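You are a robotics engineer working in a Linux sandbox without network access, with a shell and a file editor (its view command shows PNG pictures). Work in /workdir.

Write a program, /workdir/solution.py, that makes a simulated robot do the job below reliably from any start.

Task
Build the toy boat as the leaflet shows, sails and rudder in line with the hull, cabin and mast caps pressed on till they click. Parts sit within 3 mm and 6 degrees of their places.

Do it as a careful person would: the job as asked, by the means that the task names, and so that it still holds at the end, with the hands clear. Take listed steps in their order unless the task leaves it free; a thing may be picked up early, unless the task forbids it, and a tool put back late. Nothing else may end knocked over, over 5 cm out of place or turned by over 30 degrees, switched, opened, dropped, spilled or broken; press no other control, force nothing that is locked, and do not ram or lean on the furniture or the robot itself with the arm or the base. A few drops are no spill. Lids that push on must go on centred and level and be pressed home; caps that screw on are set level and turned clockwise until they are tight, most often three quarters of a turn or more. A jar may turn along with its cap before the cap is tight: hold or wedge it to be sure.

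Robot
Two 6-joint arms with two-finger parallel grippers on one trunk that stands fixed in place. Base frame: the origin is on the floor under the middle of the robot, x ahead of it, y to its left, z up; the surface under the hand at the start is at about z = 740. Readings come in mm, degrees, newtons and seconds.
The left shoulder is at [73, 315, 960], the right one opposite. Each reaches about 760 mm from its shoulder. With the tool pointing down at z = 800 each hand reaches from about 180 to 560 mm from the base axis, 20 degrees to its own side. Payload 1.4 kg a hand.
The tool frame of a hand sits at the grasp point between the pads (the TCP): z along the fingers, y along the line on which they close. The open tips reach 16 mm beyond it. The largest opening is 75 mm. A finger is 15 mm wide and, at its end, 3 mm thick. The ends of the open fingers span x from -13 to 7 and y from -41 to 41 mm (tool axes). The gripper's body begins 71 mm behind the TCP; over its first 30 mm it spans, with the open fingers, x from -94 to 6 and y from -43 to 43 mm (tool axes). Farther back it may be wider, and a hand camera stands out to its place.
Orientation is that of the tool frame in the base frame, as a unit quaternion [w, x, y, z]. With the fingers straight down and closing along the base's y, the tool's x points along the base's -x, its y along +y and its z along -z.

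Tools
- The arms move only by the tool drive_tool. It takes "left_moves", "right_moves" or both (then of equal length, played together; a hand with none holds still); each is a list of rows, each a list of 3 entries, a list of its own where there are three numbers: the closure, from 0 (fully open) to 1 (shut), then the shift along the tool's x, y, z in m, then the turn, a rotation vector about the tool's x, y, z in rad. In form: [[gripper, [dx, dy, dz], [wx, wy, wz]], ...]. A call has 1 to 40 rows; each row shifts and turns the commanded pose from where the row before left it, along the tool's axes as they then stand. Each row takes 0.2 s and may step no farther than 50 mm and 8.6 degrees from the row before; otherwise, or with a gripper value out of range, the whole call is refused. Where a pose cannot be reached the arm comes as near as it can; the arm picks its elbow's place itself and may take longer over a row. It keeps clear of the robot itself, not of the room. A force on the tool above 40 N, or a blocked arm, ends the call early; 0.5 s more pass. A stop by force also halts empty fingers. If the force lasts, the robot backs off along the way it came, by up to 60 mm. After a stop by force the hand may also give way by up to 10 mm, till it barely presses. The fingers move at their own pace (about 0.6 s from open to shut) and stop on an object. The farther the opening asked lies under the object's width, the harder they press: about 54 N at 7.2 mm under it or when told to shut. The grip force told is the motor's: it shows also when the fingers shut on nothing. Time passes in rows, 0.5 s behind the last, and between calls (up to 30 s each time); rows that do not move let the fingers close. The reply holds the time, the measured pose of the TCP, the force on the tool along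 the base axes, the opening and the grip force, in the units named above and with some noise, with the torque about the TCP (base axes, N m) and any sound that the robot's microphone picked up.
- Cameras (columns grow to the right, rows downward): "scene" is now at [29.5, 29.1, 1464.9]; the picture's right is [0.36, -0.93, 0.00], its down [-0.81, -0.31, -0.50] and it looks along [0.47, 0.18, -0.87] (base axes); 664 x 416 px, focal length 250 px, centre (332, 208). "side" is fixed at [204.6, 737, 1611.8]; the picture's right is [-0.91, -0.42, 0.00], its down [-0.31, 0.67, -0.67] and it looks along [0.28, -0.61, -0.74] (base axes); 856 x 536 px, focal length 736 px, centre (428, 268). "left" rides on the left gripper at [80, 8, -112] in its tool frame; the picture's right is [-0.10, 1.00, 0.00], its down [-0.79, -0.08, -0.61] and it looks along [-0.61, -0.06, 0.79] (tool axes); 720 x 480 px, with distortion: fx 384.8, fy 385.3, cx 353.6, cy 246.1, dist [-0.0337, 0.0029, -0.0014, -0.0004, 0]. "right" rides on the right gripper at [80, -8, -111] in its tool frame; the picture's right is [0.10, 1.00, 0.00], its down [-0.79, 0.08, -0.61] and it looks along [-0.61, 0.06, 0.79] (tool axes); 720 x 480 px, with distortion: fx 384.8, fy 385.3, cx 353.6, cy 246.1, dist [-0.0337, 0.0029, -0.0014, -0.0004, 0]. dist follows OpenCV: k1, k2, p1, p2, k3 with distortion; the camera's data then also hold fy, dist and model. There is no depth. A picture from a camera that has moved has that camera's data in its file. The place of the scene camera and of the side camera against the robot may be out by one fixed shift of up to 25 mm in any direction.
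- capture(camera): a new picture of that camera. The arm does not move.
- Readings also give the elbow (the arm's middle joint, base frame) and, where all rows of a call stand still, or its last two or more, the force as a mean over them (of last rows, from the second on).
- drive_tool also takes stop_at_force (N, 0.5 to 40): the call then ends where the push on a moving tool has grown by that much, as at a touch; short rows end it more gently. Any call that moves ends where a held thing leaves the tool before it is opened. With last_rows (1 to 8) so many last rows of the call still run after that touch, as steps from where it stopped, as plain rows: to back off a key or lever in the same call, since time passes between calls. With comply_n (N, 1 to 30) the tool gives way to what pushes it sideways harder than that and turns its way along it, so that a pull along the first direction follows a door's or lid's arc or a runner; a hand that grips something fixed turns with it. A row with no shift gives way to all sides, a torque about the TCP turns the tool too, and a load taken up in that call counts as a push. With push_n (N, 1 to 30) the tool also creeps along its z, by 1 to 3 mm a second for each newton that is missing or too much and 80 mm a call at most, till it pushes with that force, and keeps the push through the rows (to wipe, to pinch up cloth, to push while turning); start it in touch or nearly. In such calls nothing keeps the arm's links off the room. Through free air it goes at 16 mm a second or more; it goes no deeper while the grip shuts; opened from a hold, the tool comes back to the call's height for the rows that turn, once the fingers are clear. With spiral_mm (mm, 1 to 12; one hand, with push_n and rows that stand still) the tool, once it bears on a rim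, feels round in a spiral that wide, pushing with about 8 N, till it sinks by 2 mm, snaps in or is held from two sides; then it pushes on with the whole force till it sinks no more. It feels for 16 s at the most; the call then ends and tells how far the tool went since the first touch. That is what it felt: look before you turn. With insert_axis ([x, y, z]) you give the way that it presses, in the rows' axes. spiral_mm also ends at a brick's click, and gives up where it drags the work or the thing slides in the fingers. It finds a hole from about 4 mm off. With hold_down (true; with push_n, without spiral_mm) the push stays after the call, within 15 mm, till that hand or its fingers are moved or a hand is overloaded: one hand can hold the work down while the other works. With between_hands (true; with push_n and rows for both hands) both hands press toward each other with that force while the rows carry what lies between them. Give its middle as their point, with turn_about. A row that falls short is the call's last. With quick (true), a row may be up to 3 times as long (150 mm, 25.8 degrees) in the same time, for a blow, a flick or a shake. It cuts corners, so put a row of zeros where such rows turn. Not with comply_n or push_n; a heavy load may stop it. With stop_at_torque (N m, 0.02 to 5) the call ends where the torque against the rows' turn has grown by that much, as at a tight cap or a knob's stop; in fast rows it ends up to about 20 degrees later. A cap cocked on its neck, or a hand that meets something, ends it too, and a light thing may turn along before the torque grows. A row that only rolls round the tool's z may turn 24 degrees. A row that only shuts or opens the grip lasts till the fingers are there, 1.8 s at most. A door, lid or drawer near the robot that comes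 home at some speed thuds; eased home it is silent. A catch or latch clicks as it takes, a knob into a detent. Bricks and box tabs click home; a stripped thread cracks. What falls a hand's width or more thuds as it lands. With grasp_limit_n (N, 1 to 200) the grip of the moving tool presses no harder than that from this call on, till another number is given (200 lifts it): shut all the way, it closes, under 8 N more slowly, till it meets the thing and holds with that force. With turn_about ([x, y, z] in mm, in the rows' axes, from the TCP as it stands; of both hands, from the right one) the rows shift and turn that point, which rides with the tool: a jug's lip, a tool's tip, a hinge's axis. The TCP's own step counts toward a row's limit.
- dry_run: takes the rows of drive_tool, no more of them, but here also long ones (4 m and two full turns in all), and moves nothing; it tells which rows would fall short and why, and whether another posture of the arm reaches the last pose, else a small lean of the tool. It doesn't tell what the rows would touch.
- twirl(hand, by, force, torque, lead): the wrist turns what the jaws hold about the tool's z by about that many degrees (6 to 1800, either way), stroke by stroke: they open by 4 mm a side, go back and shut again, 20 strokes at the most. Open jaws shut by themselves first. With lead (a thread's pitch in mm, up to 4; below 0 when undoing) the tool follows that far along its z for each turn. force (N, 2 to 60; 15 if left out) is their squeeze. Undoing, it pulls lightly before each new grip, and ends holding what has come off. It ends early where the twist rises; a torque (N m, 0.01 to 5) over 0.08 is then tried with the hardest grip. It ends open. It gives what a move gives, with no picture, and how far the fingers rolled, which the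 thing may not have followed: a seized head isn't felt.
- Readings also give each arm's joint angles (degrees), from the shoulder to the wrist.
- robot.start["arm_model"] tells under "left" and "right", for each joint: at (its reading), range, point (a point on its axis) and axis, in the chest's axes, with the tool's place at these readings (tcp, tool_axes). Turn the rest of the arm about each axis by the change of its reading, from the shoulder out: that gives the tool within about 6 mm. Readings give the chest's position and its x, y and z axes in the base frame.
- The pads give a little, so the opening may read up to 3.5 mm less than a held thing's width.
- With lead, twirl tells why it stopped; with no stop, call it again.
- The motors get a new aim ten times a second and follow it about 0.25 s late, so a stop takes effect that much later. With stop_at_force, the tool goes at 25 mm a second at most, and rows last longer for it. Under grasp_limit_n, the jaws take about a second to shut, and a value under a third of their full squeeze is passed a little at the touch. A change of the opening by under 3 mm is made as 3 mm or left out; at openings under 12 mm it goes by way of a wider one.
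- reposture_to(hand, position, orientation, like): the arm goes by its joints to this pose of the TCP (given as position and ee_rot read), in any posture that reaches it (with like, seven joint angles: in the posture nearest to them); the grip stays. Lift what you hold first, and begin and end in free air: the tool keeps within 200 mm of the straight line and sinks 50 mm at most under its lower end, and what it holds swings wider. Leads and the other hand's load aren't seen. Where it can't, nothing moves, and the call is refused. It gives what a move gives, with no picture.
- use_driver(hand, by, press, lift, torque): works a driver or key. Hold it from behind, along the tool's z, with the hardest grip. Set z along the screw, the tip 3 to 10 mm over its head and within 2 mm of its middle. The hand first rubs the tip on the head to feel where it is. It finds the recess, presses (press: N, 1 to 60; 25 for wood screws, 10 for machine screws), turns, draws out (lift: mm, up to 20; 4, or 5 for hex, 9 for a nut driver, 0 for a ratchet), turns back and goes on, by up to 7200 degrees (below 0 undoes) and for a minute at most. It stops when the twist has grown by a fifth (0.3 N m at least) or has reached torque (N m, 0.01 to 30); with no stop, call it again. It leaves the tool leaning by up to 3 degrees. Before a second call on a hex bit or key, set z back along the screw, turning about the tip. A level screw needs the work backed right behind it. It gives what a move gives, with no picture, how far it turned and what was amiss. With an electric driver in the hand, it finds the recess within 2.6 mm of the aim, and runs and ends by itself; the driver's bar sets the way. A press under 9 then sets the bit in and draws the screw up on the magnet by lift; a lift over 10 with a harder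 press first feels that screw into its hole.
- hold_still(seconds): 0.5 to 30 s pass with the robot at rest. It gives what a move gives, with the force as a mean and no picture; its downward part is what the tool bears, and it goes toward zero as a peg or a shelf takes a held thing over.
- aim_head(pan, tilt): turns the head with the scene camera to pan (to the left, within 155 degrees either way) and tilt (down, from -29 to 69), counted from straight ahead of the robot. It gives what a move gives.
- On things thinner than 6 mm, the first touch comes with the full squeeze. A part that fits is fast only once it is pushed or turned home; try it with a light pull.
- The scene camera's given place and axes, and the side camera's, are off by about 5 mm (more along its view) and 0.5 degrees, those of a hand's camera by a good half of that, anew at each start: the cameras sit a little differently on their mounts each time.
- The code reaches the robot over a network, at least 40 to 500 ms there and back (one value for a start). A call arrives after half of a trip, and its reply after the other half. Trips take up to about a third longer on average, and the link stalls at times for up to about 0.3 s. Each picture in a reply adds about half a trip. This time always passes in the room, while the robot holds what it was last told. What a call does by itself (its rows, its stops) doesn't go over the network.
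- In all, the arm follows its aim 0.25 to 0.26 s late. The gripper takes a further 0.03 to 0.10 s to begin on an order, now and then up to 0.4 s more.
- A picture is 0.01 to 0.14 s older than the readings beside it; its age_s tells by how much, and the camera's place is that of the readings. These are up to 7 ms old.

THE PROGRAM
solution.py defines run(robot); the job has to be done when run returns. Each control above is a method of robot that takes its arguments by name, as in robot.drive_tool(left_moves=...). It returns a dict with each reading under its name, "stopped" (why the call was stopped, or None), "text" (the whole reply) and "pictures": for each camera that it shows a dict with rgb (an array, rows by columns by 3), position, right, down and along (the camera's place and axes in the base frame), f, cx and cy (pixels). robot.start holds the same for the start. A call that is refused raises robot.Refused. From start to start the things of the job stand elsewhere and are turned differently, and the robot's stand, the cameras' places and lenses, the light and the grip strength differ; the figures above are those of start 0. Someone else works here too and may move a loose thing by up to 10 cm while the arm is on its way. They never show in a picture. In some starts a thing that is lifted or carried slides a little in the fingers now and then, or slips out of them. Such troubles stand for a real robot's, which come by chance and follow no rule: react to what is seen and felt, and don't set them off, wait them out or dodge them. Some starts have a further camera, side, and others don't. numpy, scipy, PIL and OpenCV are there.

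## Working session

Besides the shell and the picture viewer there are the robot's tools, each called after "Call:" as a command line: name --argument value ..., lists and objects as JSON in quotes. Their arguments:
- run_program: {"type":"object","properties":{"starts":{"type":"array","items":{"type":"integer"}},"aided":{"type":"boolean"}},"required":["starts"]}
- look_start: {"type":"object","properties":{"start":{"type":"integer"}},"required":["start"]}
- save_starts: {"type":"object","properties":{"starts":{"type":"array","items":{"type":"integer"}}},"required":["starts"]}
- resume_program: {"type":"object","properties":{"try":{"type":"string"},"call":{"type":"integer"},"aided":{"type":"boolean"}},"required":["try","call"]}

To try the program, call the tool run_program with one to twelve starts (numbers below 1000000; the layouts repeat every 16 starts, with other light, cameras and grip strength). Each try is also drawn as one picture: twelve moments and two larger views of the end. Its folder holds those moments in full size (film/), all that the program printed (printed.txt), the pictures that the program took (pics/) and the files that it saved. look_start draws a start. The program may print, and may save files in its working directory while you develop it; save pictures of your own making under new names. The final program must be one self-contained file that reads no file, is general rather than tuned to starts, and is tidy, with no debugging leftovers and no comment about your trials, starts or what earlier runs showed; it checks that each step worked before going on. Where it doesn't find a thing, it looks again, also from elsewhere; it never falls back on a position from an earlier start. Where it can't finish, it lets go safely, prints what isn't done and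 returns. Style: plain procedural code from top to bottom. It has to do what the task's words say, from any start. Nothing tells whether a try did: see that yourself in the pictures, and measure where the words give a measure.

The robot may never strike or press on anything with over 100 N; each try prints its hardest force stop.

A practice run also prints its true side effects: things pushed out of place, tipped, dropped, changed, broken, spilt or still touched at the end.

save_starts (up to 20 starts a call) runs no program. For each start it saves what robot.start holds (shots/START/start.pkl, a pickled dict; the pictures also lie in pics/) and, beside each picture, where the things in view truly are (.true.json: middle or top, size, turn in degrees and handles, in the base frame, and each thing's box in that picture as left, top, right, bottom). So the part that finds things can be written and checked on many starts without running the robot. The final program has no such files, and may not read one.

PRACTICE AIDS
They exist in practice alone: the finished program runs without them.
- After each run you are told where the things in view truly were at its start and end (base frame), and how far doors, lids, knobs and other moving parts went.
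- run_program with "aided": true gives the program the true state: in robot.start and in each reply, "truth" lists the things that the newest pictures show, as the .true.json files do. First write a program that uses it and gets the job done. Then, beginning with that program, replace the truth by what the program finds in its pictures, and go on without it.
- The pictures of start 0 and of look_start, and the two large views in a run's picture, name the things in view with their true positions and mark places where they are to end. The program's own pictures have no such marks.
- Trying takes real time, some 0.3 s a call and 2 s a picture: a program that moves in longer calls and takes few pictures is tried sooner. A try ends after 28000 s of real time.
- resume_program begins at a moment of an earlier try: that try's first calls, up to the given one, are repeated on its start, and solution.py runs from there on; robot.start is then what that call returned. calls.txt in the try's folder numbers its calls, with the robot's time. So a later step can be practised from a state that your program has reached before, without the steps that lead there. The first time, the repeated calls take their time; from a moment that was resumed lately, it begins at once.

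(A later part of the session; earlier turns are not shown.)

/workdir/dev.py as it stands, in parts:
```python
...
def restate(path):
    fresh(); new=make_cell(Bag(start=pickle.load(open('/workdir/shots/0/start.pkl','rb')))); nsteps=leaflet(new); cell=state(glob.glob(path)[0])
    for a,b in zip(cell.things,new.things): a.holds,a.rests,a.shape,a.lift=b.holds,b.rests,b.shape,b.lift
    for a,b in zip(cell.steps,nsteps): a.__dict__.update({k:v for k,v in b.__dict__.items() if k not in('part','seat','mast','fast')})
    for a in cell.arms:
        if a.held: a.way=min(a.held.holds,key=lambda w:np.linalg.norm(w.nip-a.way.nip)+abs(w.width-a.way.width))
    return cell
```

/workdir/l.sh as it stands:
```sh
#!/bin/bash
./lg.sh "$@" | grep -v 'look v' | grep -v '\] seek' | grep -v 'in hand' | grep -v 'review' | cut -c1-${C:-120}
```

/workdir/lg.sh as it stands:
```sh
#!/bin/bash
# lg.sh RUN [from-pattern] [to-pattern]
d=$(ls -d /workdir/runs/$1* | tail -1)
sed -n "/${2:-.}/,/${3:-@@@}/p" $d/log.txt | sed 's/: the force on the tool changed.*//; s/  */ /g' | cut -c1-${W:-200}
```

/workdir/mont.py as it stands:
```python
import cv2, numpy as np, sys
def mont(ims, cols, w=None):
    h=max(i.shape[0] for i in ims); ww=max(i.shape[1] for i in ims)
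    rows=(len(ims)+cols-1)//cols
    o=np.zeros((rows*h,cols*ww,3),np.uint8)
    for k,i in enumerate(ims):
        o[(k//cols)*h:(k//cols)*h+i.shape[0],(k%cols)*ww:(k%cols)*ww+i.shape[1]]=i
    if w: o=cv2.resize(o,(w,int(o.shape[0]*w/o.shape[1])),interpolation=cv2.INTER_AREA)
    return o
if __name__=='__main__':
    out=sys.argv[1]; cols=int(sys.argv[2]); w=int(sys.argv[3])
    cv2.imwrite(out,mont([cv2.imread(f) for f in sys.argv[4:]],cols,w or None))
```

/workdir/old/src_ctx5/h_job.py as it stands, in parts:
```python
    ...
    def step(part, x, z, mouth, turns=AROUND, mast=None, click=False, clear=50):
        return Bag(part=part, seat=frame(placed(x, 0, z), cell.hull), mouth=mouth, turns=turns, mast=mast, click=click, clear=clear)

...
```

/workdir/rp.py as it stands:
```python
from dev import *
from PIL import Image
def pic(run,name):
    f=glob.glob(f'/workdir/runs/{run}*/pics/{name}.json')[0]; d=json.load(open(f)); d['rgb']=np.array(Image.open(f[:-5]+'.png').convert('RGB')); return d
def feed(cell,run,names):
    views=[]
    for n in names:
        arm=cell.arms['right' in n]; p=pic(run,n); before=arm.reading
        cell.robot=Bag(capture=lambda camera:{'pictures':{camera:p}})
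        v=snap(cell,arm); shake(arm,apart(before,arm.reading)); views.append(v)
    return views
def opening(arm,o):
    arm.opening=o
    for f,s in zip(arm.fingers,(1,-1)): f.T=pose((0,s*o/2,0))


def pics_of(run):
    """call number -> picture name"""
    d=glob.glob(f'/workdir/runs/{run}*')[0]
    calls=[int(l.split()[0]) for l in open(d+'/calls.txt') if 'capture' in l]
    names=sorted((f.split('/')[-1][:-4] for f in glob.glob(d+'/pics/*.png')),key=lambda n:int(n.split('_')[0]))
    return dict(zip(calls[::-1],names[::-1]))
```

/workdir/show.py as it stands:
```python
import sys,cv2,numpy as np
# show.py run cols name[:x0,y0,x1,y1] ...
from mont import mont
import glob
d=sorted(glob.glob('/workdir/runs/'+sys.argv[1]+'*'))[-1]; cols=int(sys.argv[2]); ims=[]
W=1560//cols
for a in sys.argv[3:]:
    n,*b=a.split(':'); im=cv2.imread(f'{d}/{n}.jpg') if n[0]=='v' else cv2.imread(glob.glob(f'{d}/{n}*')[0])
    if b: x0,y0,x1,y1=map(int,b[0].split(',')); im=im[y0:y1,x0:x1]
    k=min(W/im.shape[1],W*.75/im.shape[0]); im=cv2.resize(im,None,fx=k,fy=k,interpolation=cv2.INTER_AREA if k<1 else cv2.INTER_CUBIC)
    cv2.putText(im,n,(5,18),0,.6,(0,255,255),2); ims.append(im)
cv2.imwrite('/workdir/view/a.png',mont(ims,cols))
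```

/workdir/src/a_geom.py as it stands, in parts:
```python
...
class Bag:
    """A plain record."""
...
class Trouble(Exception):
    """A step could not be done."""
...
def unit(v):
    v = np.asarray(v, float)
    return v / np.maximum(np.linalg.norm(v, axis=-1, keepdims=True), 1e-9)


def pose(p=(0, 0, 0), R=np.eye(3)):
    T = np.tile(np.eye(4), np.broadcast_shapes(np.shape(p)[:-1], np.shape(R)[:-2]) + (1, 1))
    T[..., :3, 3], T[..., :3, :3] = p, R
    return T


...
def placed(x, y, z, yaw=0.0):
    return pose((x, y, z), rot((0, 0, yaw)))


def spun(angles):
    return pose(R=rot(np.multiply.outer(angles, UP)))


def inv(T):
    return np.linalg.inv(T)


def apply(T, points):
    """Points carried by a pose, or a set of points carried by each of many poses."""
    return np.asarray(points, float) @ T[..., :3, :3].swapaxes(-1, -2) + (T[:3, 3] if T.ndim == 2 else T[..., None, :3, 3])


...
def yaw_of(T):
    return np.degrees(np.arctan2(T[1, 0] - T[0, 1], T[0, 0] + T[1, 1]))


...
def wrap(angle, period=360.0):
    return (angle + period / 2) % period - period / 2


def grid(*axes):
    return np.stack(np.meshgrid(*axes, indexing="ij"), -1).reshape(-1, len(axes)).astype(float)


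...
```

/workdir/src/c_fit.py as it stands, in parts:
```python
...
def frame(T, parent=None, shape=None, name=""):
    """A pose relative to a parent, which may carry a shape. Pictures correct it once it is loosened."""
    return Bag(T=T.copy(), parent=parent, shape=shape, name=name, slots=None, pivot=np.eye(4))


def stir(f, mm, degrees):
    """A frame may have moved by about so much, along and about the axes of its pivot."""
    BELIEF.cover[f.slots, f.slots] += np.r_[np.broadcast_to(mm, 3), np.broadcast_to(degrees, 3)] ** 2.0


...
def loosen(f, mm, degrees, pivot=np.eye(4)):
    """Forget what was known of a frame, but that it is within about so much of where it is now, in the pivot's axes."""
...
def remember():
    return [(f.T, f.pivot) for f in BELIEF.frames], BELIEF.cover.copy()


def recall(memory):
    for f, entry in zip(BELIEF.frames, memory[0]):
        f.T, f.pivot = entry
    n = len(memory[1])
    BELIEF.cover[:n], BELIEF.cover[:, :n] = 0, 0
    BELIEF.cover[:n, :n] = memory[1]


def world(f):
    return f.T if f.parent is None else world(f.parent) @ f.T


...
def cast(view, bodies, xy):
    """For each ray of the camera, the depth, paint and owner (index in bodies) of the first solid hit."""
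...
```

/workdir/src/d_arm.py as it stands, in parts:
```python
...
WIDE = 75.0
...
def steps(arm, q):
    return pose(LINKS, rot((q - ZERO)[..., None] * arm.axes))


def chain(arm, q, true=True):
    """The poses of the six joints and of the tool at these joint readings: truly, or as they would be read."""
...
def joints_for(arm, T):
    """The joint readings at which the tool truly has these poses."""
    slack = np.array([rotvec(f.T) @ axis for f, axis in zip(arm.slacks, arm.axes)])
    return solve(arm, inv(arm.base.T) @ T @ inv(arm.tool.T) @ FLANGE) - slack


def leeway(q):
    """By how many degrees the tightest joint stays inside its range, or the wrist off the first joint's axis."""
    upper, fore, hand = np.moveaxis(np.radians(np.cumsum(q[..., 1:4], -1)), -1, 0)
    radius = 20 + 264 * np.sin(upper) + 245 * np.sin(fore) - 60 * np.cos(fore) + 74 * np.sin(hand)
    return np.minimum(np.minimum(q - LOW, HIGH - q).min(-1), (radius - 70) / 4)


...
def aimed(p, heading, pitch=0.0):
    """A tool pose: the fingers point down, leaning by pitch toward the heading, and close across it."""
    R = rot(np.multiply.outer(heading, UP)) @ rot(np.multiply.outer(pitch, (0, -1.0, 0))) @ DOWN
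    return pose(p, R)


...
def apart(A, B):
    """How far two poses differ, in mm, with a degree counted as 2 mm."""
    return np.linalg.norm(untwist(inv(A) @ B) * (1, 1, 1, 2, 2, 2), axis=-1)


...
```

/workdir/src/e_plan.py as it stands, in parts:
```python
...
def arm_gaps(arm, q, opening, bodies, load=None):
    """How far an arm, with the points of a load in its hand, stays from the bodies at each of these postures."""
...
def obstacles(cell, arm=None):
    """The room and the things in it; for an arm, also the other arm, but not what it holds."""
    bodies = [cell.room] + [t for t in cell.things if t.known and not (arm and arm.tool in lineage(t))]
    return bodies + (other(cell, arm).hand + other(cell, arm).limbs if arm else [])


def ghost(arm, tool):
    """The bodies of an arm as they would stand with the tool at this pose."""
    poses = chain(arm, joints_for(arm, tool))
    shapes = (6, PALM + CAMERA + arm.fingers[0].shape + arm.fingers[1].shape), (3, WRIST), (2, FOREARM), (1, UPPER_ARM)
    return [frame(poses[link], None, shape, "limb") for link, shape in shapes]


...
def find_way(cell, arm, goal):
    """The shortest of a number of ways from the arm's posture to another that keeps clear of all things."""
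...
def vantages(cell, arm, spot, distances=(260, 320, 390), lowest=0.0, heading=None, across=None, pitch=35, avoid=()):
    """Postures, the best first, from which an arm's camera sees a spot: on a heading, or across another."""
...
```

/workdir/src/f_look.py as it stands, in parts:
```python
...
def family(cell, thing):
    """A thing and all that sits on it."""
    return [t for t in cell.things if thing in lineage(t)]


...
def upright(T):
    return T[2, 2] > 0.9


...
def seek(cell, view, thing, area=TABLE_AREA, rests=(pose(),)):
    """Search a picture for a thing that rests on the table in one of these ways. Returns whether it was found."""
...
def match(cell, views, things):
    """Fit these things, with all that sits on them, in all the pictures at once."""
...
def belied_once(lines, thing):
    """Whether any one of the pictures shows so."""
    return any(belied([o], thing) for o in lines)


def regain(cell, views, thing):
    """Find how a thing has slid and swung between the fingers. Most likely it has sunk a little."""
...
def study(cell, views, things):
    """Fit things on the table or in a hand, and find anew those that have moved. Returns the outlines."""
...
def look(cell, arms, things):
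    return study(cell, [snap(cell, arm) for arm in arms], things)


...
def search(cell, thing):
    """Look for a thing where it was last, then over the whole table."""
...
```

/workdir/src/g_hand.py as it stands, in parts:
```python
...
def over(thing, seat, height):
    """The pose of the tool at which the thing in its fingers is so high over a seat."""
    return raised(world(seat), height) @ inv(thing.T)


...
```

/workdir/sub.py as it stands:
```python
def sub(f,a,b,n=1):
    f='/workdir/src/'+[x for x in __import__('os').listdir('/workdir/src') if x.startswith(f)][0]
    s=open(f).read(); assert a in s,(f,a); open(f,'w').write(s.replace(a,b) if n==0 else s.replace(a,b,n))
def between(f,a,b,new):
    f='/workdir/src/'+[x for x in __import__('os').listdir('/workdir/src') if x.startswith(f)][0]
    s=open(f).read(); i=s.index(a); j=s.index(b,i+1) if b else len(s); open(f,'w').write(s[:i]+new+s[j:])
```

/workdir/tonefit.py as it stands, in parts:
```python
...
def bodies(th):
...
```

```bash
cd /workdir && export OPENBLAS_NUM_THREADS=1 && python - <<'E'
from sub import *
between('f_','def study','def look(','''def study(cell, views, things):
    """Fit things on the table or in a hand, and find anew those that have moved. Returns the outlines."""
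    memory = remember()
    for mm in (0, 4):  # the second time with allowance for a jump in the joints' play
        for view in views:
            stir(view.eye.parent, mm, mm / 4)
        lines = match(cell, views, things)
        amiss = [thing for thing in things if (belied_once if thing.parent else belied)(lines, thing)]
        swayed = [mast for mast in cell.masts if mast.parent is cell.hull and belied_once(lines, family(cell, mast)[-1])]
        if not amiss + swayed:
            return lines
        recall(memory)
        if all(thing.parent for thing in amiss):
            break
    for mast in swayed:
        mast.T = placed(*mast.T[:3, 3], yaw_of(mast.T))
        loosen(mast, 0.3, (2.2, 2.2, 0))
    for thing in amiss:
        was = thing.T
        if thing.parent:
            regain(cell, views, thing)
            continue
        if not any(seek(cell, view, thing, was[:2, 3] + [[-130], [130]], thing.rests) for view in views):
            raise Trouble(f"the {thing.name} is not where it was")
        turn = yaw_of(inv(was) @ thing.T)
        if upright(was) and upright(thing.T):
            thing.T = thing.T @ spun(wrap(turn, thing.period or 0.01) - turn)
        if apart(thing.T, was) > 16:
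            raise Trouble(f"the {thing.name} has been moved")
    return match(cell, views, things)


''')
E
W=220 ./lg.sh 035_start304 '^\[807 ' '^\[820 '; grep -n -i "dry_run" runs/035_start304/calls.txt | sed -n '1,400p' | awk -F: '$1>800 && $1<830' ; python show.py 035_start304 2 $(grep -o 'look v[0-9]*' runs/035_start304/log.txt | sed -n '1p' >/dev/null; awk '/^\[(812|824|826) /' runs/035_start304/log.txt | grep -o 'look v[0-9]*' | cut -c6- | sed 's/$/_0/' | head -4 | tr '\n' ' ')
```

```text
[807 1105] gripped 16.8 18
[809 1107] look v199 mast_cap 34/0.87
[809 1107] in hand [-1.8 0.3 -1.3] 39.3 0.2
[812 1113] look v200 mast_cap 36/1.00 hull 3/1.00 mast 26/0.81 red_sail 11/1.00 white_sail 135/0.90 rudder 36/1.00
[812 1113] in hand [-2.1 0.2 -1.1] 38.8 -0.1
[812 1113] off [-5.2 -4.3] 24.2 1.0 0.0 False [2.9 0.5 1.1]
[815 1117] look v201 mast_cap 37/1.00 hull 20/1.00 life_ring 5/1.00 mast_cap 25/1.00 mast 23/0.70 red_sail 72/1.00 white_sail 165/0.91 rudder 57/0.92
[816 1119] look v202 mast_cap 37/1.00 hull 17/1.00 life_ring 5/1.00 mast_cap 25/1.00 mast 23/0.68 red_sail 72/1.00 white_sail 163/0.90 rudder 57/0.89
[816 1119] off [-1. -0.3] 4.1 1.3 0.0 False [2.1 0.3 0.7]
[819 1123] look v203 mast_cap 33/1.00 hull 16/1.00 mast_cap 28/1.00 mast 26/0.76 red_sail 71/0.99 white_sail 158/0.91 rudder 52/0.87
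[820 1124] look v204 mast_cap 33/1.00 hull 17/1.00 mast_cap 26/0.96 mast 25/0.78 red_sail 72/0.99 white_sail 160/0.92 rudder 51/0.85
810:810 1001.4 s dry_run
```

View /workdir/view/a.png

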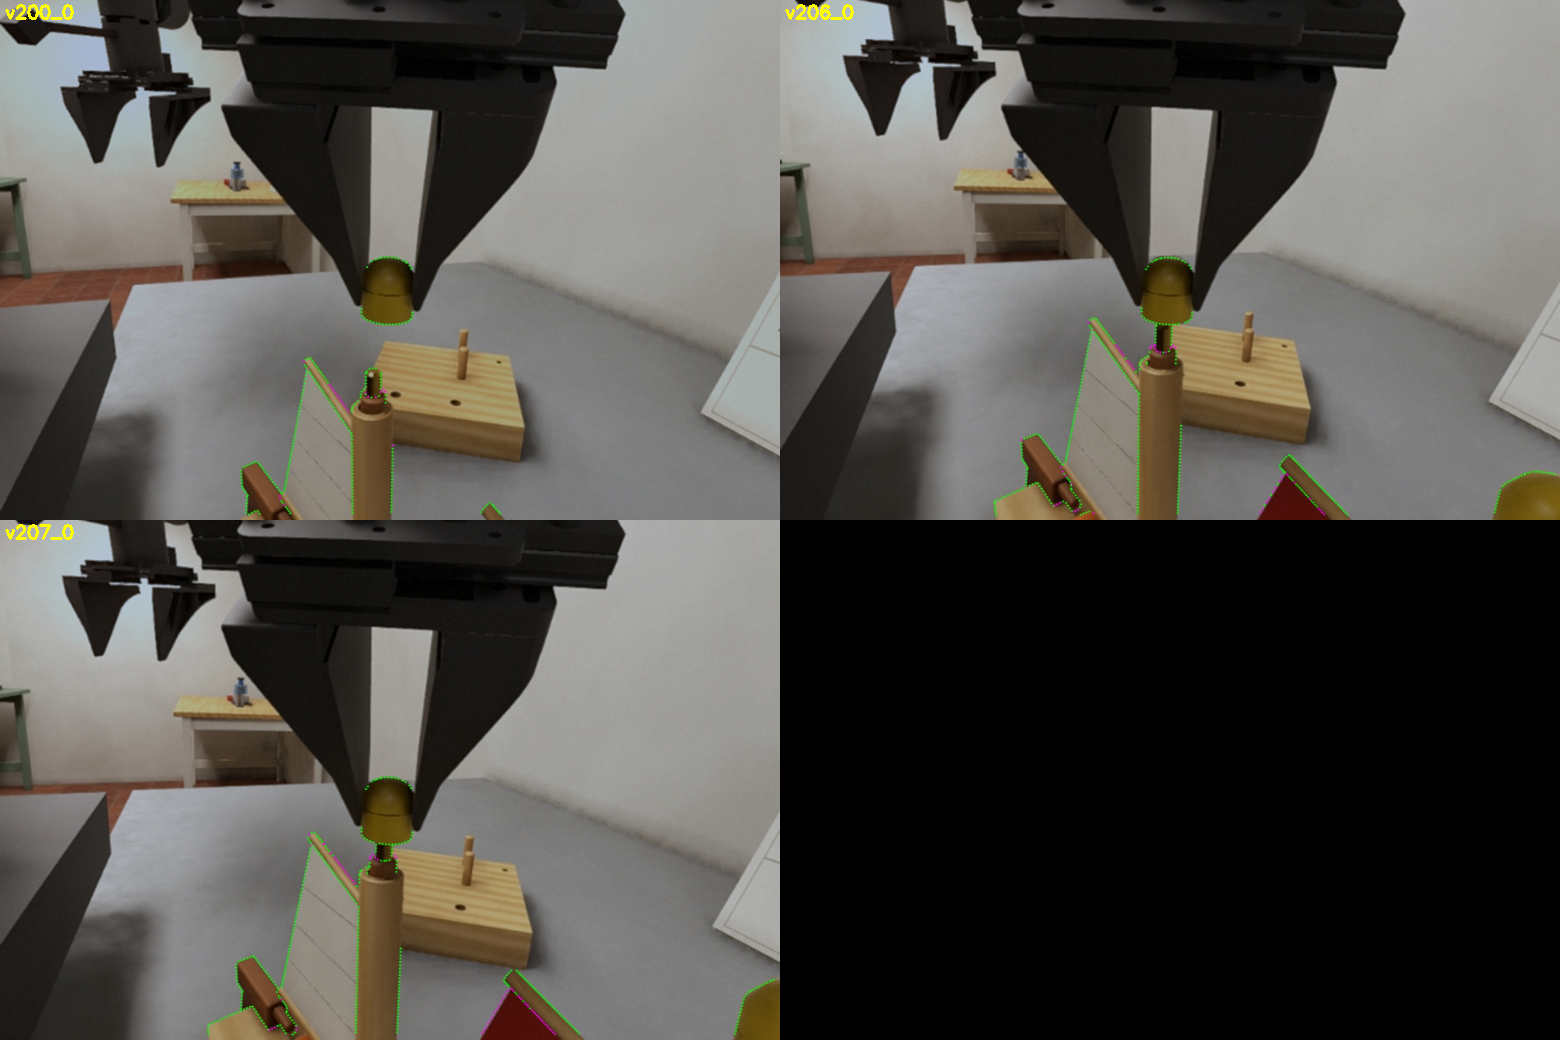

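```bash
cd /workdir && export OPENBLAS_NUM_THREADS=1 && cat > t_b.py <<'E'
from rp import *
cell=restate('runs/035_start304/state_0913*'); arm=cell.arms[1]; helper=cell.arms[0]; step=cell.steps[-1]
seat=frame(inv(world(cell.hull))@pose(world(step.seat)[:3,3],world(step.part)[:3,:3]),cell.hull)
spot=apply(world(seat),(0,0,step.mouth+8)); print(spot,arm.q)
avoid = ghost(arm, over(step.part, seat, 0)) + ghost(arm, over(step.part, seat, step.clear))
options = grid(range(-180, 180, 15), range(-10, 96, 15), (200,260,320,390,470))
T = aimed(np.zeros(3), options[:, 0], options[:, 1])
T[:, :3, 3] = spot - apply(T, helper.mount[None, :3, 3])[:, 0] - options[:, 2:] * (T[:, :3, :3] @ (-0.4, 0, 0.917))
q = joints_for(helper, T); bodies=obstacles(cell,helper)
for i in np.flatnonzero(leeway(q)>0):
    g=arm_gaps(helper,q[i:i+1],WIDE,bodies+avoid)[0]; names=[b.name for b in bodies+avoid]+['table']
    eye = frame(T[i] @ helper.mount); p = apply(inv(eye.T), spot + grid([-7, 7], [-7, 7], [-4, 12]))
    d,_,own=cast(Bag(eye=eye), bodies, p[:, :2] / p[:, 2:]); vis=(d > p[:, 2] - 35)
    if g.min()>5 and vis.mean()>.3: print(options[i],round(g.min()),names[g.argmin()],vis.mean(),{bodies[o].name for o in own[~vis]},round(leeway(q[i])))
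E
python t_b.py
```

```text
[300.94  92.94 938.04] [59.82 14.58 97.84 23.42 88.45 -6.65]
[-90.  50. 260.] 16 palm 1.0 set() 6
[-75.  50. 260.] 10 limb 1.0 set() 14
[-75.  65. 260.] 18 room 1.0 set() 12
[-75.  80. 200.] 14 palm 1.0 set() 3
[-60.  35. 320.] 21 palm 1.0 set() 7
[-30.  35. 320.] 10 room 1.0 set() 2
```

```bash
cd /workdir && export OPENBLAS_NUM_THREADS=1 && cat > one.py <<'E'
import sys,glob
for d in sorted(sum([glob.glob(f'/workdir/runs/{a}*') for a in sys.argv[1:]],[])):
    out=[]; last=''; name=''; one=two=0; db=0
    for l in open(d+'/log.txt'):
        if '] plan ' in l: name=' '.join(l.split('] plan ')[1].split('[')[0].split()[:-1]); one=two=0; db=0
        if '] look ' in l: last=l
        if '] off ' in l:
            if '||' in last: two+=1
            else: one+=1
            db=max(map(float,l.split('[')[-1].strip(' ]\n').split()[:2]))
        if ('== state' in l) and one+two:
            if one or db>.75: out.append(f'{name} {one}/{two} d{db}')
            one=two=0
    print(d.split('/')[-1],' ; '.join(out))
E
python one.py 034 035
```

```text
034_start208 cabin right 5/0 d0.5 ; mast cap left 0/21 d1.2
034_start210 
034_start211 mast cap right 0/3 d0.8
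034_start212 
034_start214 
034_start216 
034_start217 
034_start219 
034_start220 
034_start221 
034_start222 red sail left 3/0 d2.3
034_start223 red sail left 0/8 d0.8
035_start300 red sail left 0/7 d0.8
035_start301 
035_start302 mast left 0/6 d1.0 ; red sail left 0/10 d0.8
035_start303 cabin right 15/0 d0.6 ; life ring right 9/0 d0.6
035_start304 mast cap right 30/0 d1.7 ; mast cap right 22/0 d1.7 ; mast cap right 12/0 d1.8 ; mast cap right 7/0 d2.0
035_start305 mast left 0/5 d0.9
035_start306 
035_start307 
```

```bash
cd /workdir && export OPENBLAS_NUM_THREADS=1 && python - <<'E'
from sub import *
between('e_','def vantages','def go_look','''def vantages(cell, arm, spot, distances=(260, 320, 390), lowest=0.0, heading=None, across=None, pitch=35, avoid=()):
    """Postures, the best first, from which an arm's camera sees a spot: on a heading, or across another."""
    options = grid(range(-180, 180, 15), range(-10, 66, 15), distances, (0, -0.4, 0.4))
    T = aimed(np.zeros(3), options[:, 0], options[:, 1])
    rays = (T[:, :3, :3] @ unit(options[:, 3:] * (0, 1, 0) + (-0.4, 0, 0.917))[..., None])[..., 0]
    T[:, :3, 3] = spot - apply(T, arm.mount[None, :3, 3])[:, 0] - options[:, 2:3] * rays
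    q, sight = joints_for(arm, T), np.degrees(np.arctan2(rays[:, 1], rays[:, 0]))
    cost = ((options[:, 1] - pitch) / 35) ** 2 + options[:, 2] / 200 + 2 / np.maximum(leeway(q), 1) + 3 * np.abs(options[:, 3])
    if heading is not None:
        cost += (wrap(sight - heading) / 40) ** 2
    if across is not None:
        cost += 4 * np.cos(np.radians(sight - across)) ** 2
    order = [i for i in np.argsort(cost) if leeway(q[i]) > 0 and T[i, 2, 3] > lowest][:400]
    bodies = obstacles(cell, arm)
    for margin, i in ((margin, i) for margin in (26, 12) for i in order):
        if arm_gaps(arm, q[i:i + 1], WIDE, bodies + list(avoid)).min() > margin:
            eye = frame(T[i] @ arm.mount)
            p = apply(inv(eye.T), spot + grid([-7, 7], [-7, 7], [-4, 12]))
            if (cast(Bag(eye=eye), bodies, p[:, :2] / p[:, 2:])[0] > p[:, 2] - 35).mean() > 0.8:
                yield q[i]


''')
E
cat > t_b.py <<'E'
from rp import *
cell=restate('runs/035_start304/state_0913*'); arm=cell.arms[1]; helper=cell.arms[0]; step=cell.steps[-1]
cell.robot=Bag(dry_run=lambda **k:{'text':''})
seat=frame(inv(world(cell.hull))@pose(world(step.seat)[:3,3],world(step.part)[:3,:3]),cell.hull)
spot=apply(world(seat),(0,0,step.mouth+8)); print(spot,arm.q)
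avoid = ghost(arm, over(step.part, seat, 0)) + ghost(arm, over(step.part, seat, step.clear))
t0=time.time()
for q,_ in zip(vantages(cell,helper,spot,across=60,avoid=avoid),range(8)):
    e=chain(helper,q)[-1]@helper.mount; r=spot-e[:3,3]; print(q,r,np.degrees(np.arctan2(r[1],r[0])).round(),find_way(cell,helper,q) is not None,round(time.time()-t0,1))
E
python t_b.py
```

```text
[300.94  92.94 938.04] [59.82 14.58 97.84 23.42 88.45 -6.65]
[ 52.63 -37.52 116.14  79.1  115.31  50.28] [ 253.53 -118.8  -154.95] -25.0 True 0.3
[-16.14 -33.46 129.33  55.05  47.28 -46.71] [ 117.52 -285.52  -84.06] -68.0 True 0.3
[-15.38 -13.58 116.18  61.36  41.54 -65.08] [  39.61 -306.21  -84.06] -83.0 True 0.4
[ -1.65  -7.31  98.28  71.42  58.79 -53.75] [  23.88 -278.96 -154.95] -85.0 True 0.4
[-39.09 -24.81 118.61  79.67  40.15 -78.  ] [ 143.22 -347.98 -102.44] -68.0 True 0.5
[-11.74 -20.35 139.76  27.44  29.95 -49.25] [  37.08 -257.27   -6.04] -82.0 True 0.5
[-14.4  -34.96 107.35  81.88  65.72 -36.03] [ 195.2  -279.88 -188.85] -55.0 True 0.6
[-27.02 -10.56 129.49  55.07  24.74 -79.91] [  45.64 -316.64   -7.43] -82.0 True 0.7
```

```bash
cd /workdir && export OPENBLAS_NUM_THREADS=1 && cat > seen.py <<'E'
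import sys,glob,cv2
from rp import pics_of
from mont import mont
ims=[]
for a in sys.argv[2:]:
    run,call=a.split(':'); m=pics_of(run); c=max(k for k in m if k<=int(call))
    im=cv2.imread(glob.glob(f'/workdir/runs/{run}*/pics/{m[c]}.png')[0])
    if 'scene' not in m[c]: im=im[::-1,::-1].copy()
    W=1560//int(sys.argv[1]); im=cv2.resize(im,(W,W*2//3),interpolation=cv2.INTER_AREA); cv2.putText(im,f'{run[4:]} {c}',(5,18),0,.6,(0,255,255),2); ims.append(im)
cv2.imwrite('/workdir/view/a.png',mont(ims,int(sys.argv[1])))
E
python seen.py 3 035_start300:215 035_start300:832 035_start300:975 035_start301:355 035_start301:407 035_start302:153 035_start305:610 035_start306:324 035_start307:100; C=170 ./l.sh 035_start300 '^\[152 ' '^\[320 ' | grep -v "off \|state"
```

```text
[152 210] DROP cabin travel [353.8 -74.9 827.7] opening 0.0 -> []
[153 211] TROUBLE the cabin slipped from the fingers
[193 286] berth [310. 40.] -75.0 7.8 5.5 6.1 False
[202 299] at grip hull [-0.3 0.1 0.9 -0.1 -0. 0.3]
[203 300] gripped 19.5 20
[206 305] guess [3. 6. 0.] 0.30
[206 305] guess [-6. 24. 16.] 0.43
[206 306] guess [15. 12. 12.] 0.89
[206 306] guess [ 6. 15. 16.] 0.90
[206 307] guess [ 3. 12. 8.] 0.93
[206 308] guess [12. 6. 4.] 0.93
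[206 308] guess [-3. 0. -4.] 0.12
[209 314] guess [3. 6. 0.] 0.24
[209 314] guess [ 0. 0. 16.] 0.91
[209 314] guess [ 9. -9. 16.] 0.68
[209 314] guess [-9. 9. 16.] 0.82
[209 315] guess [-15. 15. 20.] 0.48
[209 315] guess [ 15. -15. 12.] 0.46
[209 315] guess [ 6. -12. 8.] 0.77
[212 321] down [314.5 33.1 741.4] 1.4
[215 324] berth [314.3 34.1] -75.9 4.2 5.5 6.1 True
[215 324] TROUBLE the cabin is out of reach
[266 416] at grip cabin [-0.4 1. 0.1 -0.2 0.1 0.3]
[267 417] truth boat hull [316. 33. 773.] -76.0 0
[267 417] truth ballast weight [321. 14. 779.] 2.0 0
[267 417] truth boat cabin [ 427. -145. 751.] -166.0 180
[267 417] gripped 51.0 51.4
[276 433] down [290.3 504.3 765.5] 89.2
[280 437] berth [314.1 33.1] -75.9 3.5 4.8 5.4 True
[280 437] TROUBLE the cabin is out of reach
[296 455] at grip cabin [ 4.5 -1.5 -3.2 0.4 1.4 0.3]
[297 455] says stopped in row 1 (left hand): the force on the tool passed its limit at 40 N (the readings are from after the stop); the commanded pose is now the measured
[297 455] gripped 67.3 51.4
[300 457] TROUBLE the fingers missed the cabin
[316 475] at grip cabin [ 4. -1.1 -2.5 0.1 1.1 0.2]
[317 476] gripped 51.0 51.4
```

View /workdir/view/a.png

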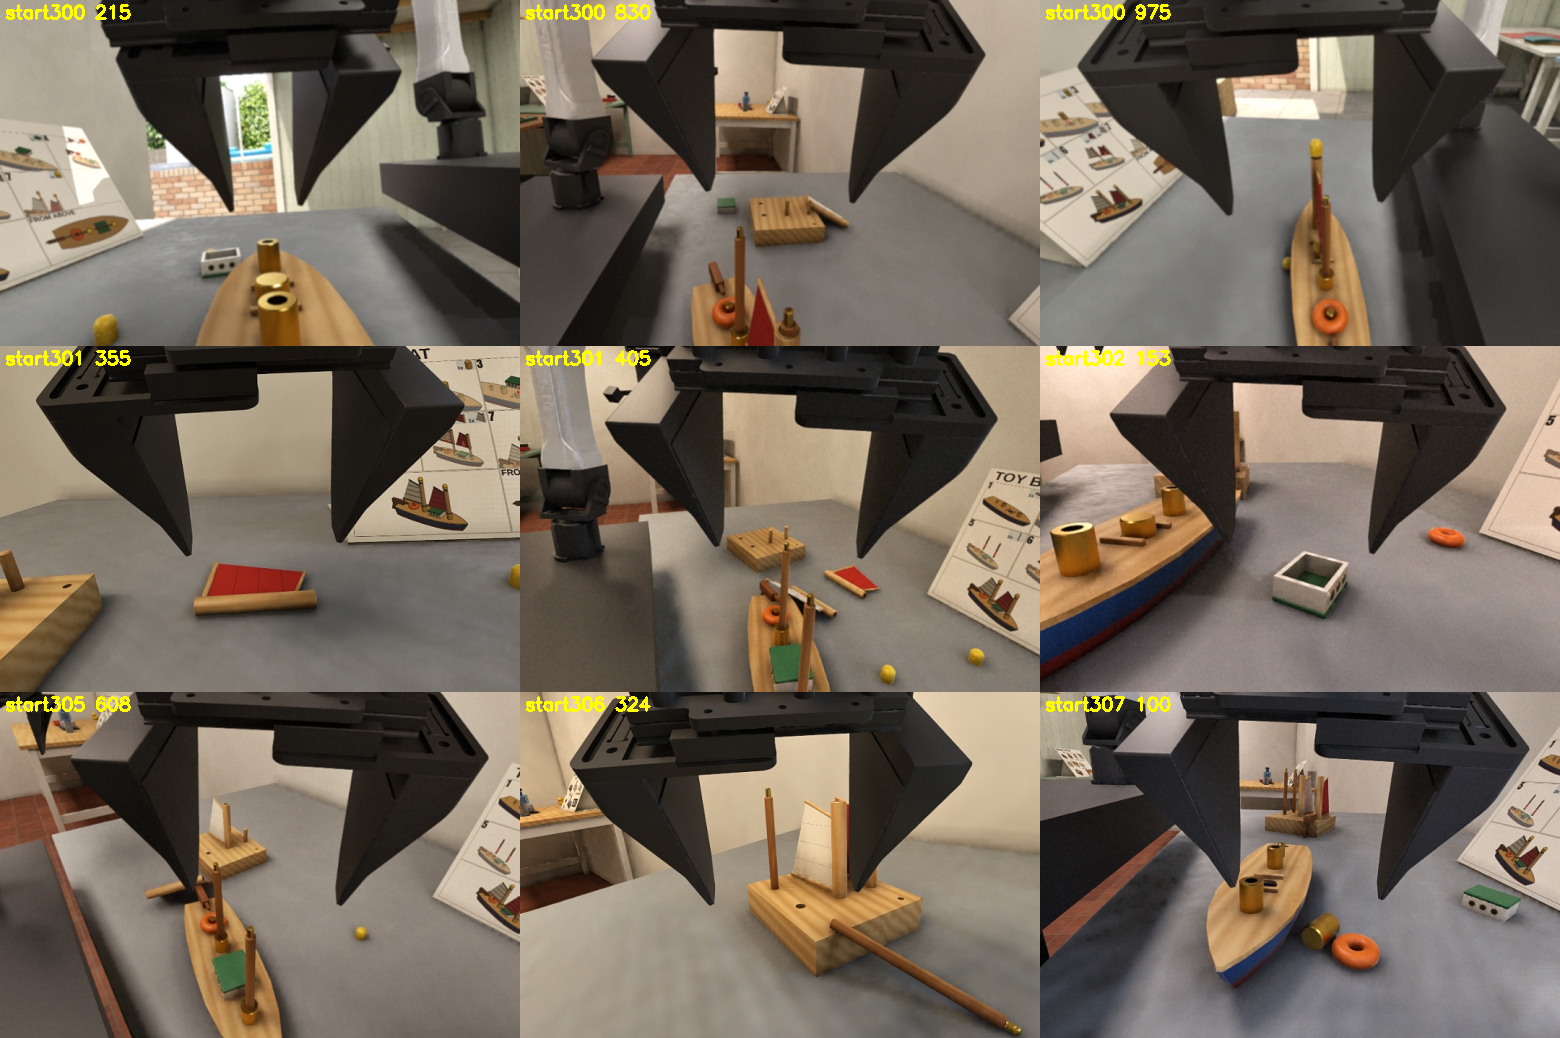

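```bash
cd /workdir && C=130 ./l.sh 035_start300 '^\[317 ' '^\[459 ' | grep -v "state" | awk 'NR<32 || NR%4==0'; for x in "300 820 832" "301 395 407" "305 598 610" "306 305 324"; do set -- $x; echo == $1; W=120 ./lg.sh 035_start$1 "^\[$2 " "^\[$3 " | grep seek; done
```

```text
[317 476] gripped 51.0 51.4
[325 491] down [289.5 498. 738.8] 0.9
[329 494] plan cabin left 2.3 [ 0. 0. 180.] 104.2 [ 0. 0. 11.]
[338 501] at grip cabin [ 0.5 -0.7 -0.8 -0.1 -0.2 0.1]
[339 503] gripped 43.2 43
[348 523] off [ 0.3 -3.1] 24.1 0.5 0.1 False [0.3 0.3 0.4]
[352 528] off [-1.4 -0.9] 3.9 0.3 -0.1 False [0.3 0.2 0.3]
[356 532] off [0.3 0.9] 4.5 0.1 0.1 False [0.3 0.2 0.3]
[359 536] off [0.5 0.9] -0.6 0.6 -0.2 True [0.3 0.2 0.4]
[363 541] off [ 1.2 -0.2] 4.3 0.4 0.1 False [0.3 0.2 0.3]
[367 546] off [1.7 0. ] 3.0 0.4 0.1 False [0.3 0.2 0.3]
[371 550] off [-0.7 0.8] 4.1 0.2 0.1 False [0.3 0.2 0.3]
[374 554] off [-0.8 0.7] 0.3 0.2 0.1 True [0.3 0.2 0.4]
[378 559] off [-0.2 0.2] 2.6 0.2 0.1 False [0.3 0.2 0.3]
[381 563] off [-0.4 0.5] 0.2 0.2 0.1 True [0.3 0.2 0.4]
[385 568] off [1.5 1.5] 2.4 0.2 0.2 False [0.3 0.2 0.3]
[389 573] off [-0.8 -1.1] 3.7 0.2 0.2 False [0.3 0.2 0.3]
[393 577] off [ 0.1 -0.7] 4.3 0.2 0.1 False [0.3 0.2 0.3]
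[396 581] off [ 0.9 -0.9] -0.0 0.2 0.0 True [0.3 0.2 0.4]
[400 586] off [0.6 0.5] 1.5 0.2 -0.2 False [0.3 0.2 0.3]
[403 590] off [0.4 0.7] -0.3 0.3 -0.3 True [0.3 0.2 0.4]
[407 594] off [ 3. -0.7] 3.0 0.3 -0.1 False [0.3 0.2 0.3]
[411 599] off [ 0.4 -1.5] 4.7 0.2 -0.1 False [0.3 0.2 0.3]
[415 603] off [0.1 0.1] 3.7 0.3 0.1 False [0.3 0.2 0.3]
[418 607] off [0.8 0.6] -0.5 0.1 0.0 True [0.3 0.2 0.3]
[422 612] off [0.8 0.2] 2.5 0.2 0.2 False [0.3 0.2 0.3]
[426 616] off [-0.3 -0.4] 4.8 0.2 0.3 False [0.3 0.2 0.3]
[429 620] off [-1.1 -1.6] 0.1 0.2 0.2 True [0.3 0.2 0.3]
[433 624] off [-0.4 1. ] 2.3 0.3 0.0 False [0.3 0.2 0.3]
[437 629] off [0.5 1.4] 3.7 0.2 0.1 False [0.3 0.2 0.3]
[441 633] off [-1.9 0.2] 4.9 0.4 0.1 False [0.3 0.2 0.3]
[445 638] off [1.2 1.1] 3.0 0.3 -0.2 False [0.3 0.2 0.3]
== 300
[830 1103] seek white sail 0.28 23 1.00 [484.8 322.7 748.2] -86
[830 1104] seek white sail 0.27 23 1.00 [376. 322.6 748.2] -94
== 301
[399 566] seek white sail 0.50 23 0.53 [ 779.6 -542.4 748. ] -23
[399 567] seek white sail 0.42 26 0.65 [ 773.8 -520.4 748.7] -11
[405 575] seek white sail 0.29 20 0.71 [385. 316.1 747.9] -165
[405 575] seek white sail 0.24 19 0.95 [515.7 353.9 747.9] -75
[405 576] seek white sail 0.25 18 0.69 [363.9 415.5 748.3] -172
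== 305
[608 782] seek red sail 0.27 20 1.00 [555.1 259.2 748.8] -89
[608 782] seek red sail 0.21 12 0.63 [491.9 260.3 748.4] -93
[608 782] seek red sail 0.27 20 1.00 [442.8 262.9 748.3] -95
[608 782] seek red sail 0.20 12 0.57 [383.4 266.3 747.6] -97
== 306
[309 464] seek mast 0.67 81 0.96 [471. 257.9 745.3] -94
[309 464] seek mast 0.64 73 0.78 [458.5 91.9 744.6] 86
[309 464] seek mast 0.58 45 0.90 [433.2 263.1 744.8] 70
[309 464] seek mast 0.58 44 0.83 [480.8 390.6 744.9] -110
[313 468] seek mast 0.77 92 0.92 [458.8 107.5 744.9] 78
[313 468] seek mast 0.77 99 0.98 [490. 253.5 745.1] -102
[316 473] seek mast 0.80 142 0.70 [439.9 257.8 744.6] -82
[316 473] seek mast 0.78 118 0.55 [462.4 94.3 745.2] 98
[320 478] seek mast 0.77 42 0.95 [432.6 262.3 745. ] 70
[320 478] seek mast 0.76 65 0.74 [483.3 236.6 745. ] -101
[320 478] seek mast 0.74 38 0.90 [483.8 401.1 744.9] -110
[320 478] seek mast 0.73 66 0.72 [454.7 84.2 744.8] 79
[324 482] seek mast 0.60 44 0.94 [428.6 250.5 744.9] 70
```

```bash
cd /workdir && export OPENBLAS_NUM_THREADS=1 && cat > tol.py <<'E'
import sys,glob,re,numpy as np
import matplotlib; matplotlib.use('Agg'); import matplotlib.pyplot as plt
E
python -c "import matplotlib" 2>&1; cat > tol.py <<'E'
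import sys,glob,re,numpy as np,cv2
data={}; its={}
for d in sorted(sum([glob.glob(f'/workdir/runs/{a}*') for a in sys.argv[1:]],[])):
    try: L=open(d+'/log.txt').read().split('\n')
    except FileNotFoundError: continue
    name=None; prev=None
    for l in L:
        if '] plan ' in l:
            name=' '.join(l.split('] plan ')[1].split('[')[0].split()[:-2]).split()[-1]; prev=None; its.setdefault(name,[]).append(0)
        m=re.search(r'\] off \[(.*?)\] (\S+) (\S+) (\S+) (\S+)',l)
        if m:
            a=[float(x) for x in m.group(1).split()]; h=float(m.group(2)); st=m.group(5)=='True'; its[name][-1]+=1
            if prev and prev[1]>0.5 and not prev[2] and (st or h<-2.5): data.setdefault(name,[]).append((*a,h,st))
            prev=(a,h,st)
im=np.full((760,1560,3),255,np.uint8)
for i,(n,v) in enumerate(data.items()):
    cx,cy=195+390*(i%4),190+380*(i//4)
    for r in (1,2): cv2.circle(im,(cx,cy),r*70,(200,200,200),1)
    cv2.putText(im,n,(cx-180,cy-160),0,.7,(0,0,0),2)
    for x,y,h,st in v: cv2.circle(im,(int(cx+x*70+np.random.randn()*2),int(cy-y*70+np.random.randn()*2)),3,(0,0,255) if st and h>-2.5 else (0,150,0),-1)
    print(n,len(v),'stuck',sum(x[3] and x[2]>-2.5 for x in v),'iterations',sorted(its[n])[::-1][:14],'median',np.median(its[n]))
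cv2.imwrite('view/a.png',im)
E
python tol.py 028 029 030 031 032 033 034 035
```

```text
Traceback (most recent call last):
  File "<string>", line 1, in <module>
    import matplotlib
ModuleNotFoundError: No module named 'matplotlib'
ballast 32 stuck 1 iterations [8, 8, 7, 7, 7, 7, 6, 6, 6, 6, 6, 5, 5, 5] median 5.0
cabin 106 stuck 76 iterations [40, 39, 30, 30, 25, 22, 18, 18, 15, 14, 13, 13, 13, 12] median 6.0
rudder 33 stuck 2 iterations [10, 8, 7, 7, 6, 6, 6, 6, 6, 6, 6, 6, 6, 6] median 5.0
ring 32 stuck 1 iterations [9, 7, 7, 7, 7, 6, 6, 6, 6, 6, 6, 6, 6, 5] median 5.0
mast 62 stuck 3 iterations [9, 8, 8, 8, 8, 8, 7, 7, 7, 7, 7, 7, 7, 7] median 5.0
sail 52 stuck 0 iterations [12, 10, 10, 10, 10, 10, 10, 9, 9, 9, 9, 9, 9, 9] median 8.0
cap 114 stuck 49 iterations [45, 45, 45, 45, 45, 45, 30, 29, 22, 21, 20, 16, 15, 15] median 5.0
```

View /workdir/view/a.png

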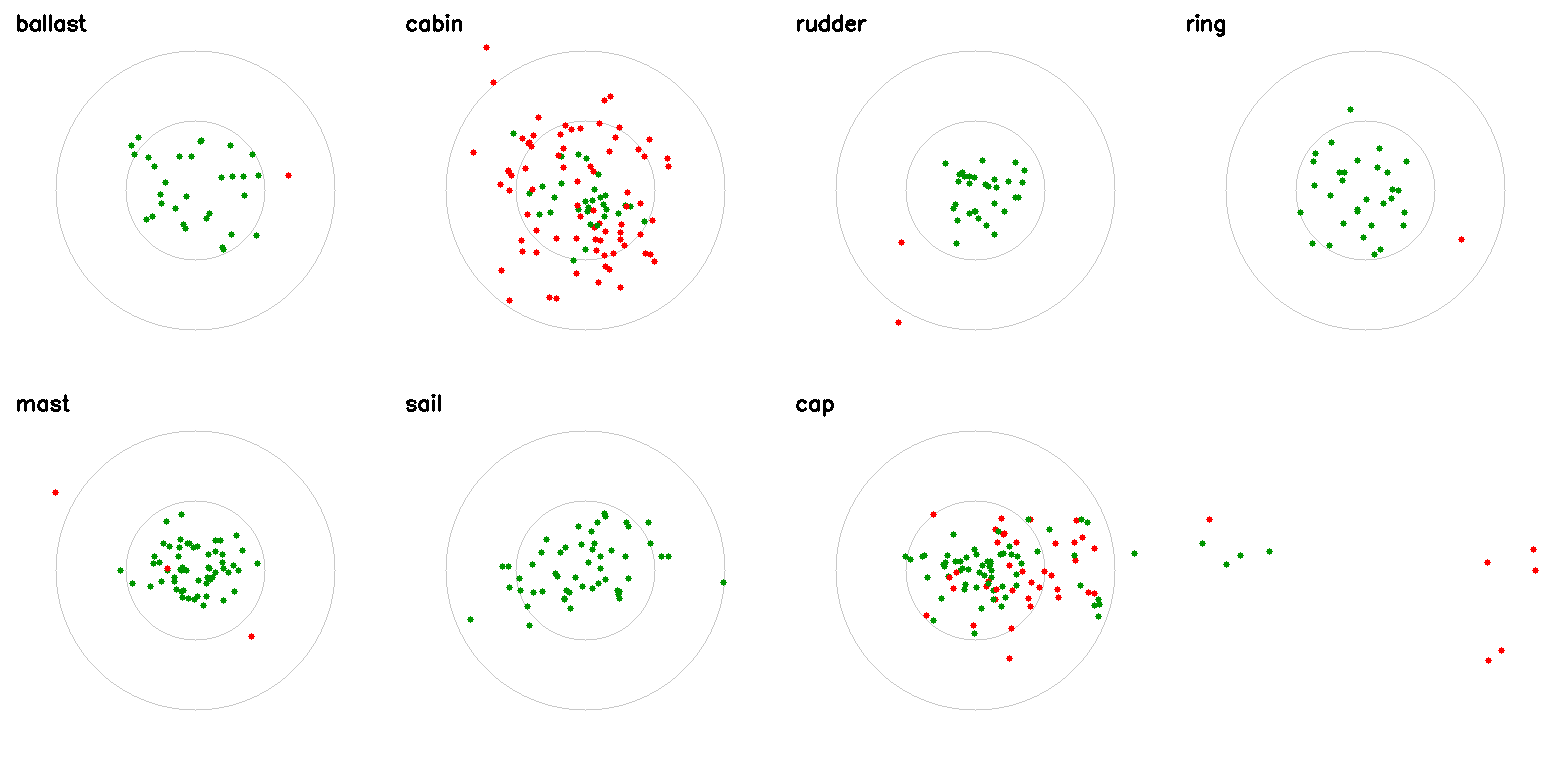

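```bash
cd /workdir && grep -rl "spiral" --include=*.py --include=*.md --include=*.txt . 2>/dev/null | head -20; grep -rh "spiral" runs/*/log.txt 2>/dev/null | cut -c1-330 | head; ls; ls old
```

```text
./src/x_probe4.py
./src/x_probe1.py
./runs/010_start13/solution.py
./runs/009_start13/solution.py
./runs/012_start13/solution.py
./runs/029_start109/solution.py
./runs/011_start13/solution.py
./runs/006_start0/log.txt
./runs/006_start0/solution.py
./runs/014_start13/solution.py
./runs/006_start8/log.txt
./runs/006_start8/solution.py
./runs/013_start13/solution.py
./old/src_ctx5/x_probe1.py
./old/src_ctx6/x_probe1.py
./old/src_ctx8/x_probe1.py
./old/src_ctx7/x_probe1.py
./old/src_ctx9/x_probe4.py
./old/src_ctx9/x_probe1.py
spiral 335.8 [ 398.2 -330.8  761.8] [-0.72  0.42 -1.18] [-0.4  0.3 11.8] [-1.59, -0.24, 10.48] None 
spiral 345.8 [ 396.8 -331.1  749.8] [ 0.46  1.47 -0.62] [-4.1 -0.7 11.6] [-3.1, 0.04, 10.27] None 
build.sh
dev.py
e1.py
ent.py
l.sh
lg.sh
mk.sh
mont.py
old
one.py
pics
pk.py
rp.py
runs
seen.py
shots
show.py
solution.py
src
st.py
start0
sub.py
summ.py
t_a.py
t_b.py
t_cap.py
t_dry.py
t_k.py
t_lie.py
t_moor.py
t_plan.py
t_pro.py
t_reg.py
t_sc.py
t_scene.py
t_way.py
tol.py
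tonefit.py
view
zoom.py
blockfit.py
cal1.py
cal2.py
dev_v0.py
e1.py
e2.py
e3.py
fingerfit.py
g_hand_steer.py
hullfit.py
lag.py
partfit.py
src_ctx5
src_ctx6
src_ctx7
src_ctx8
src_ctx9
src_v0
```

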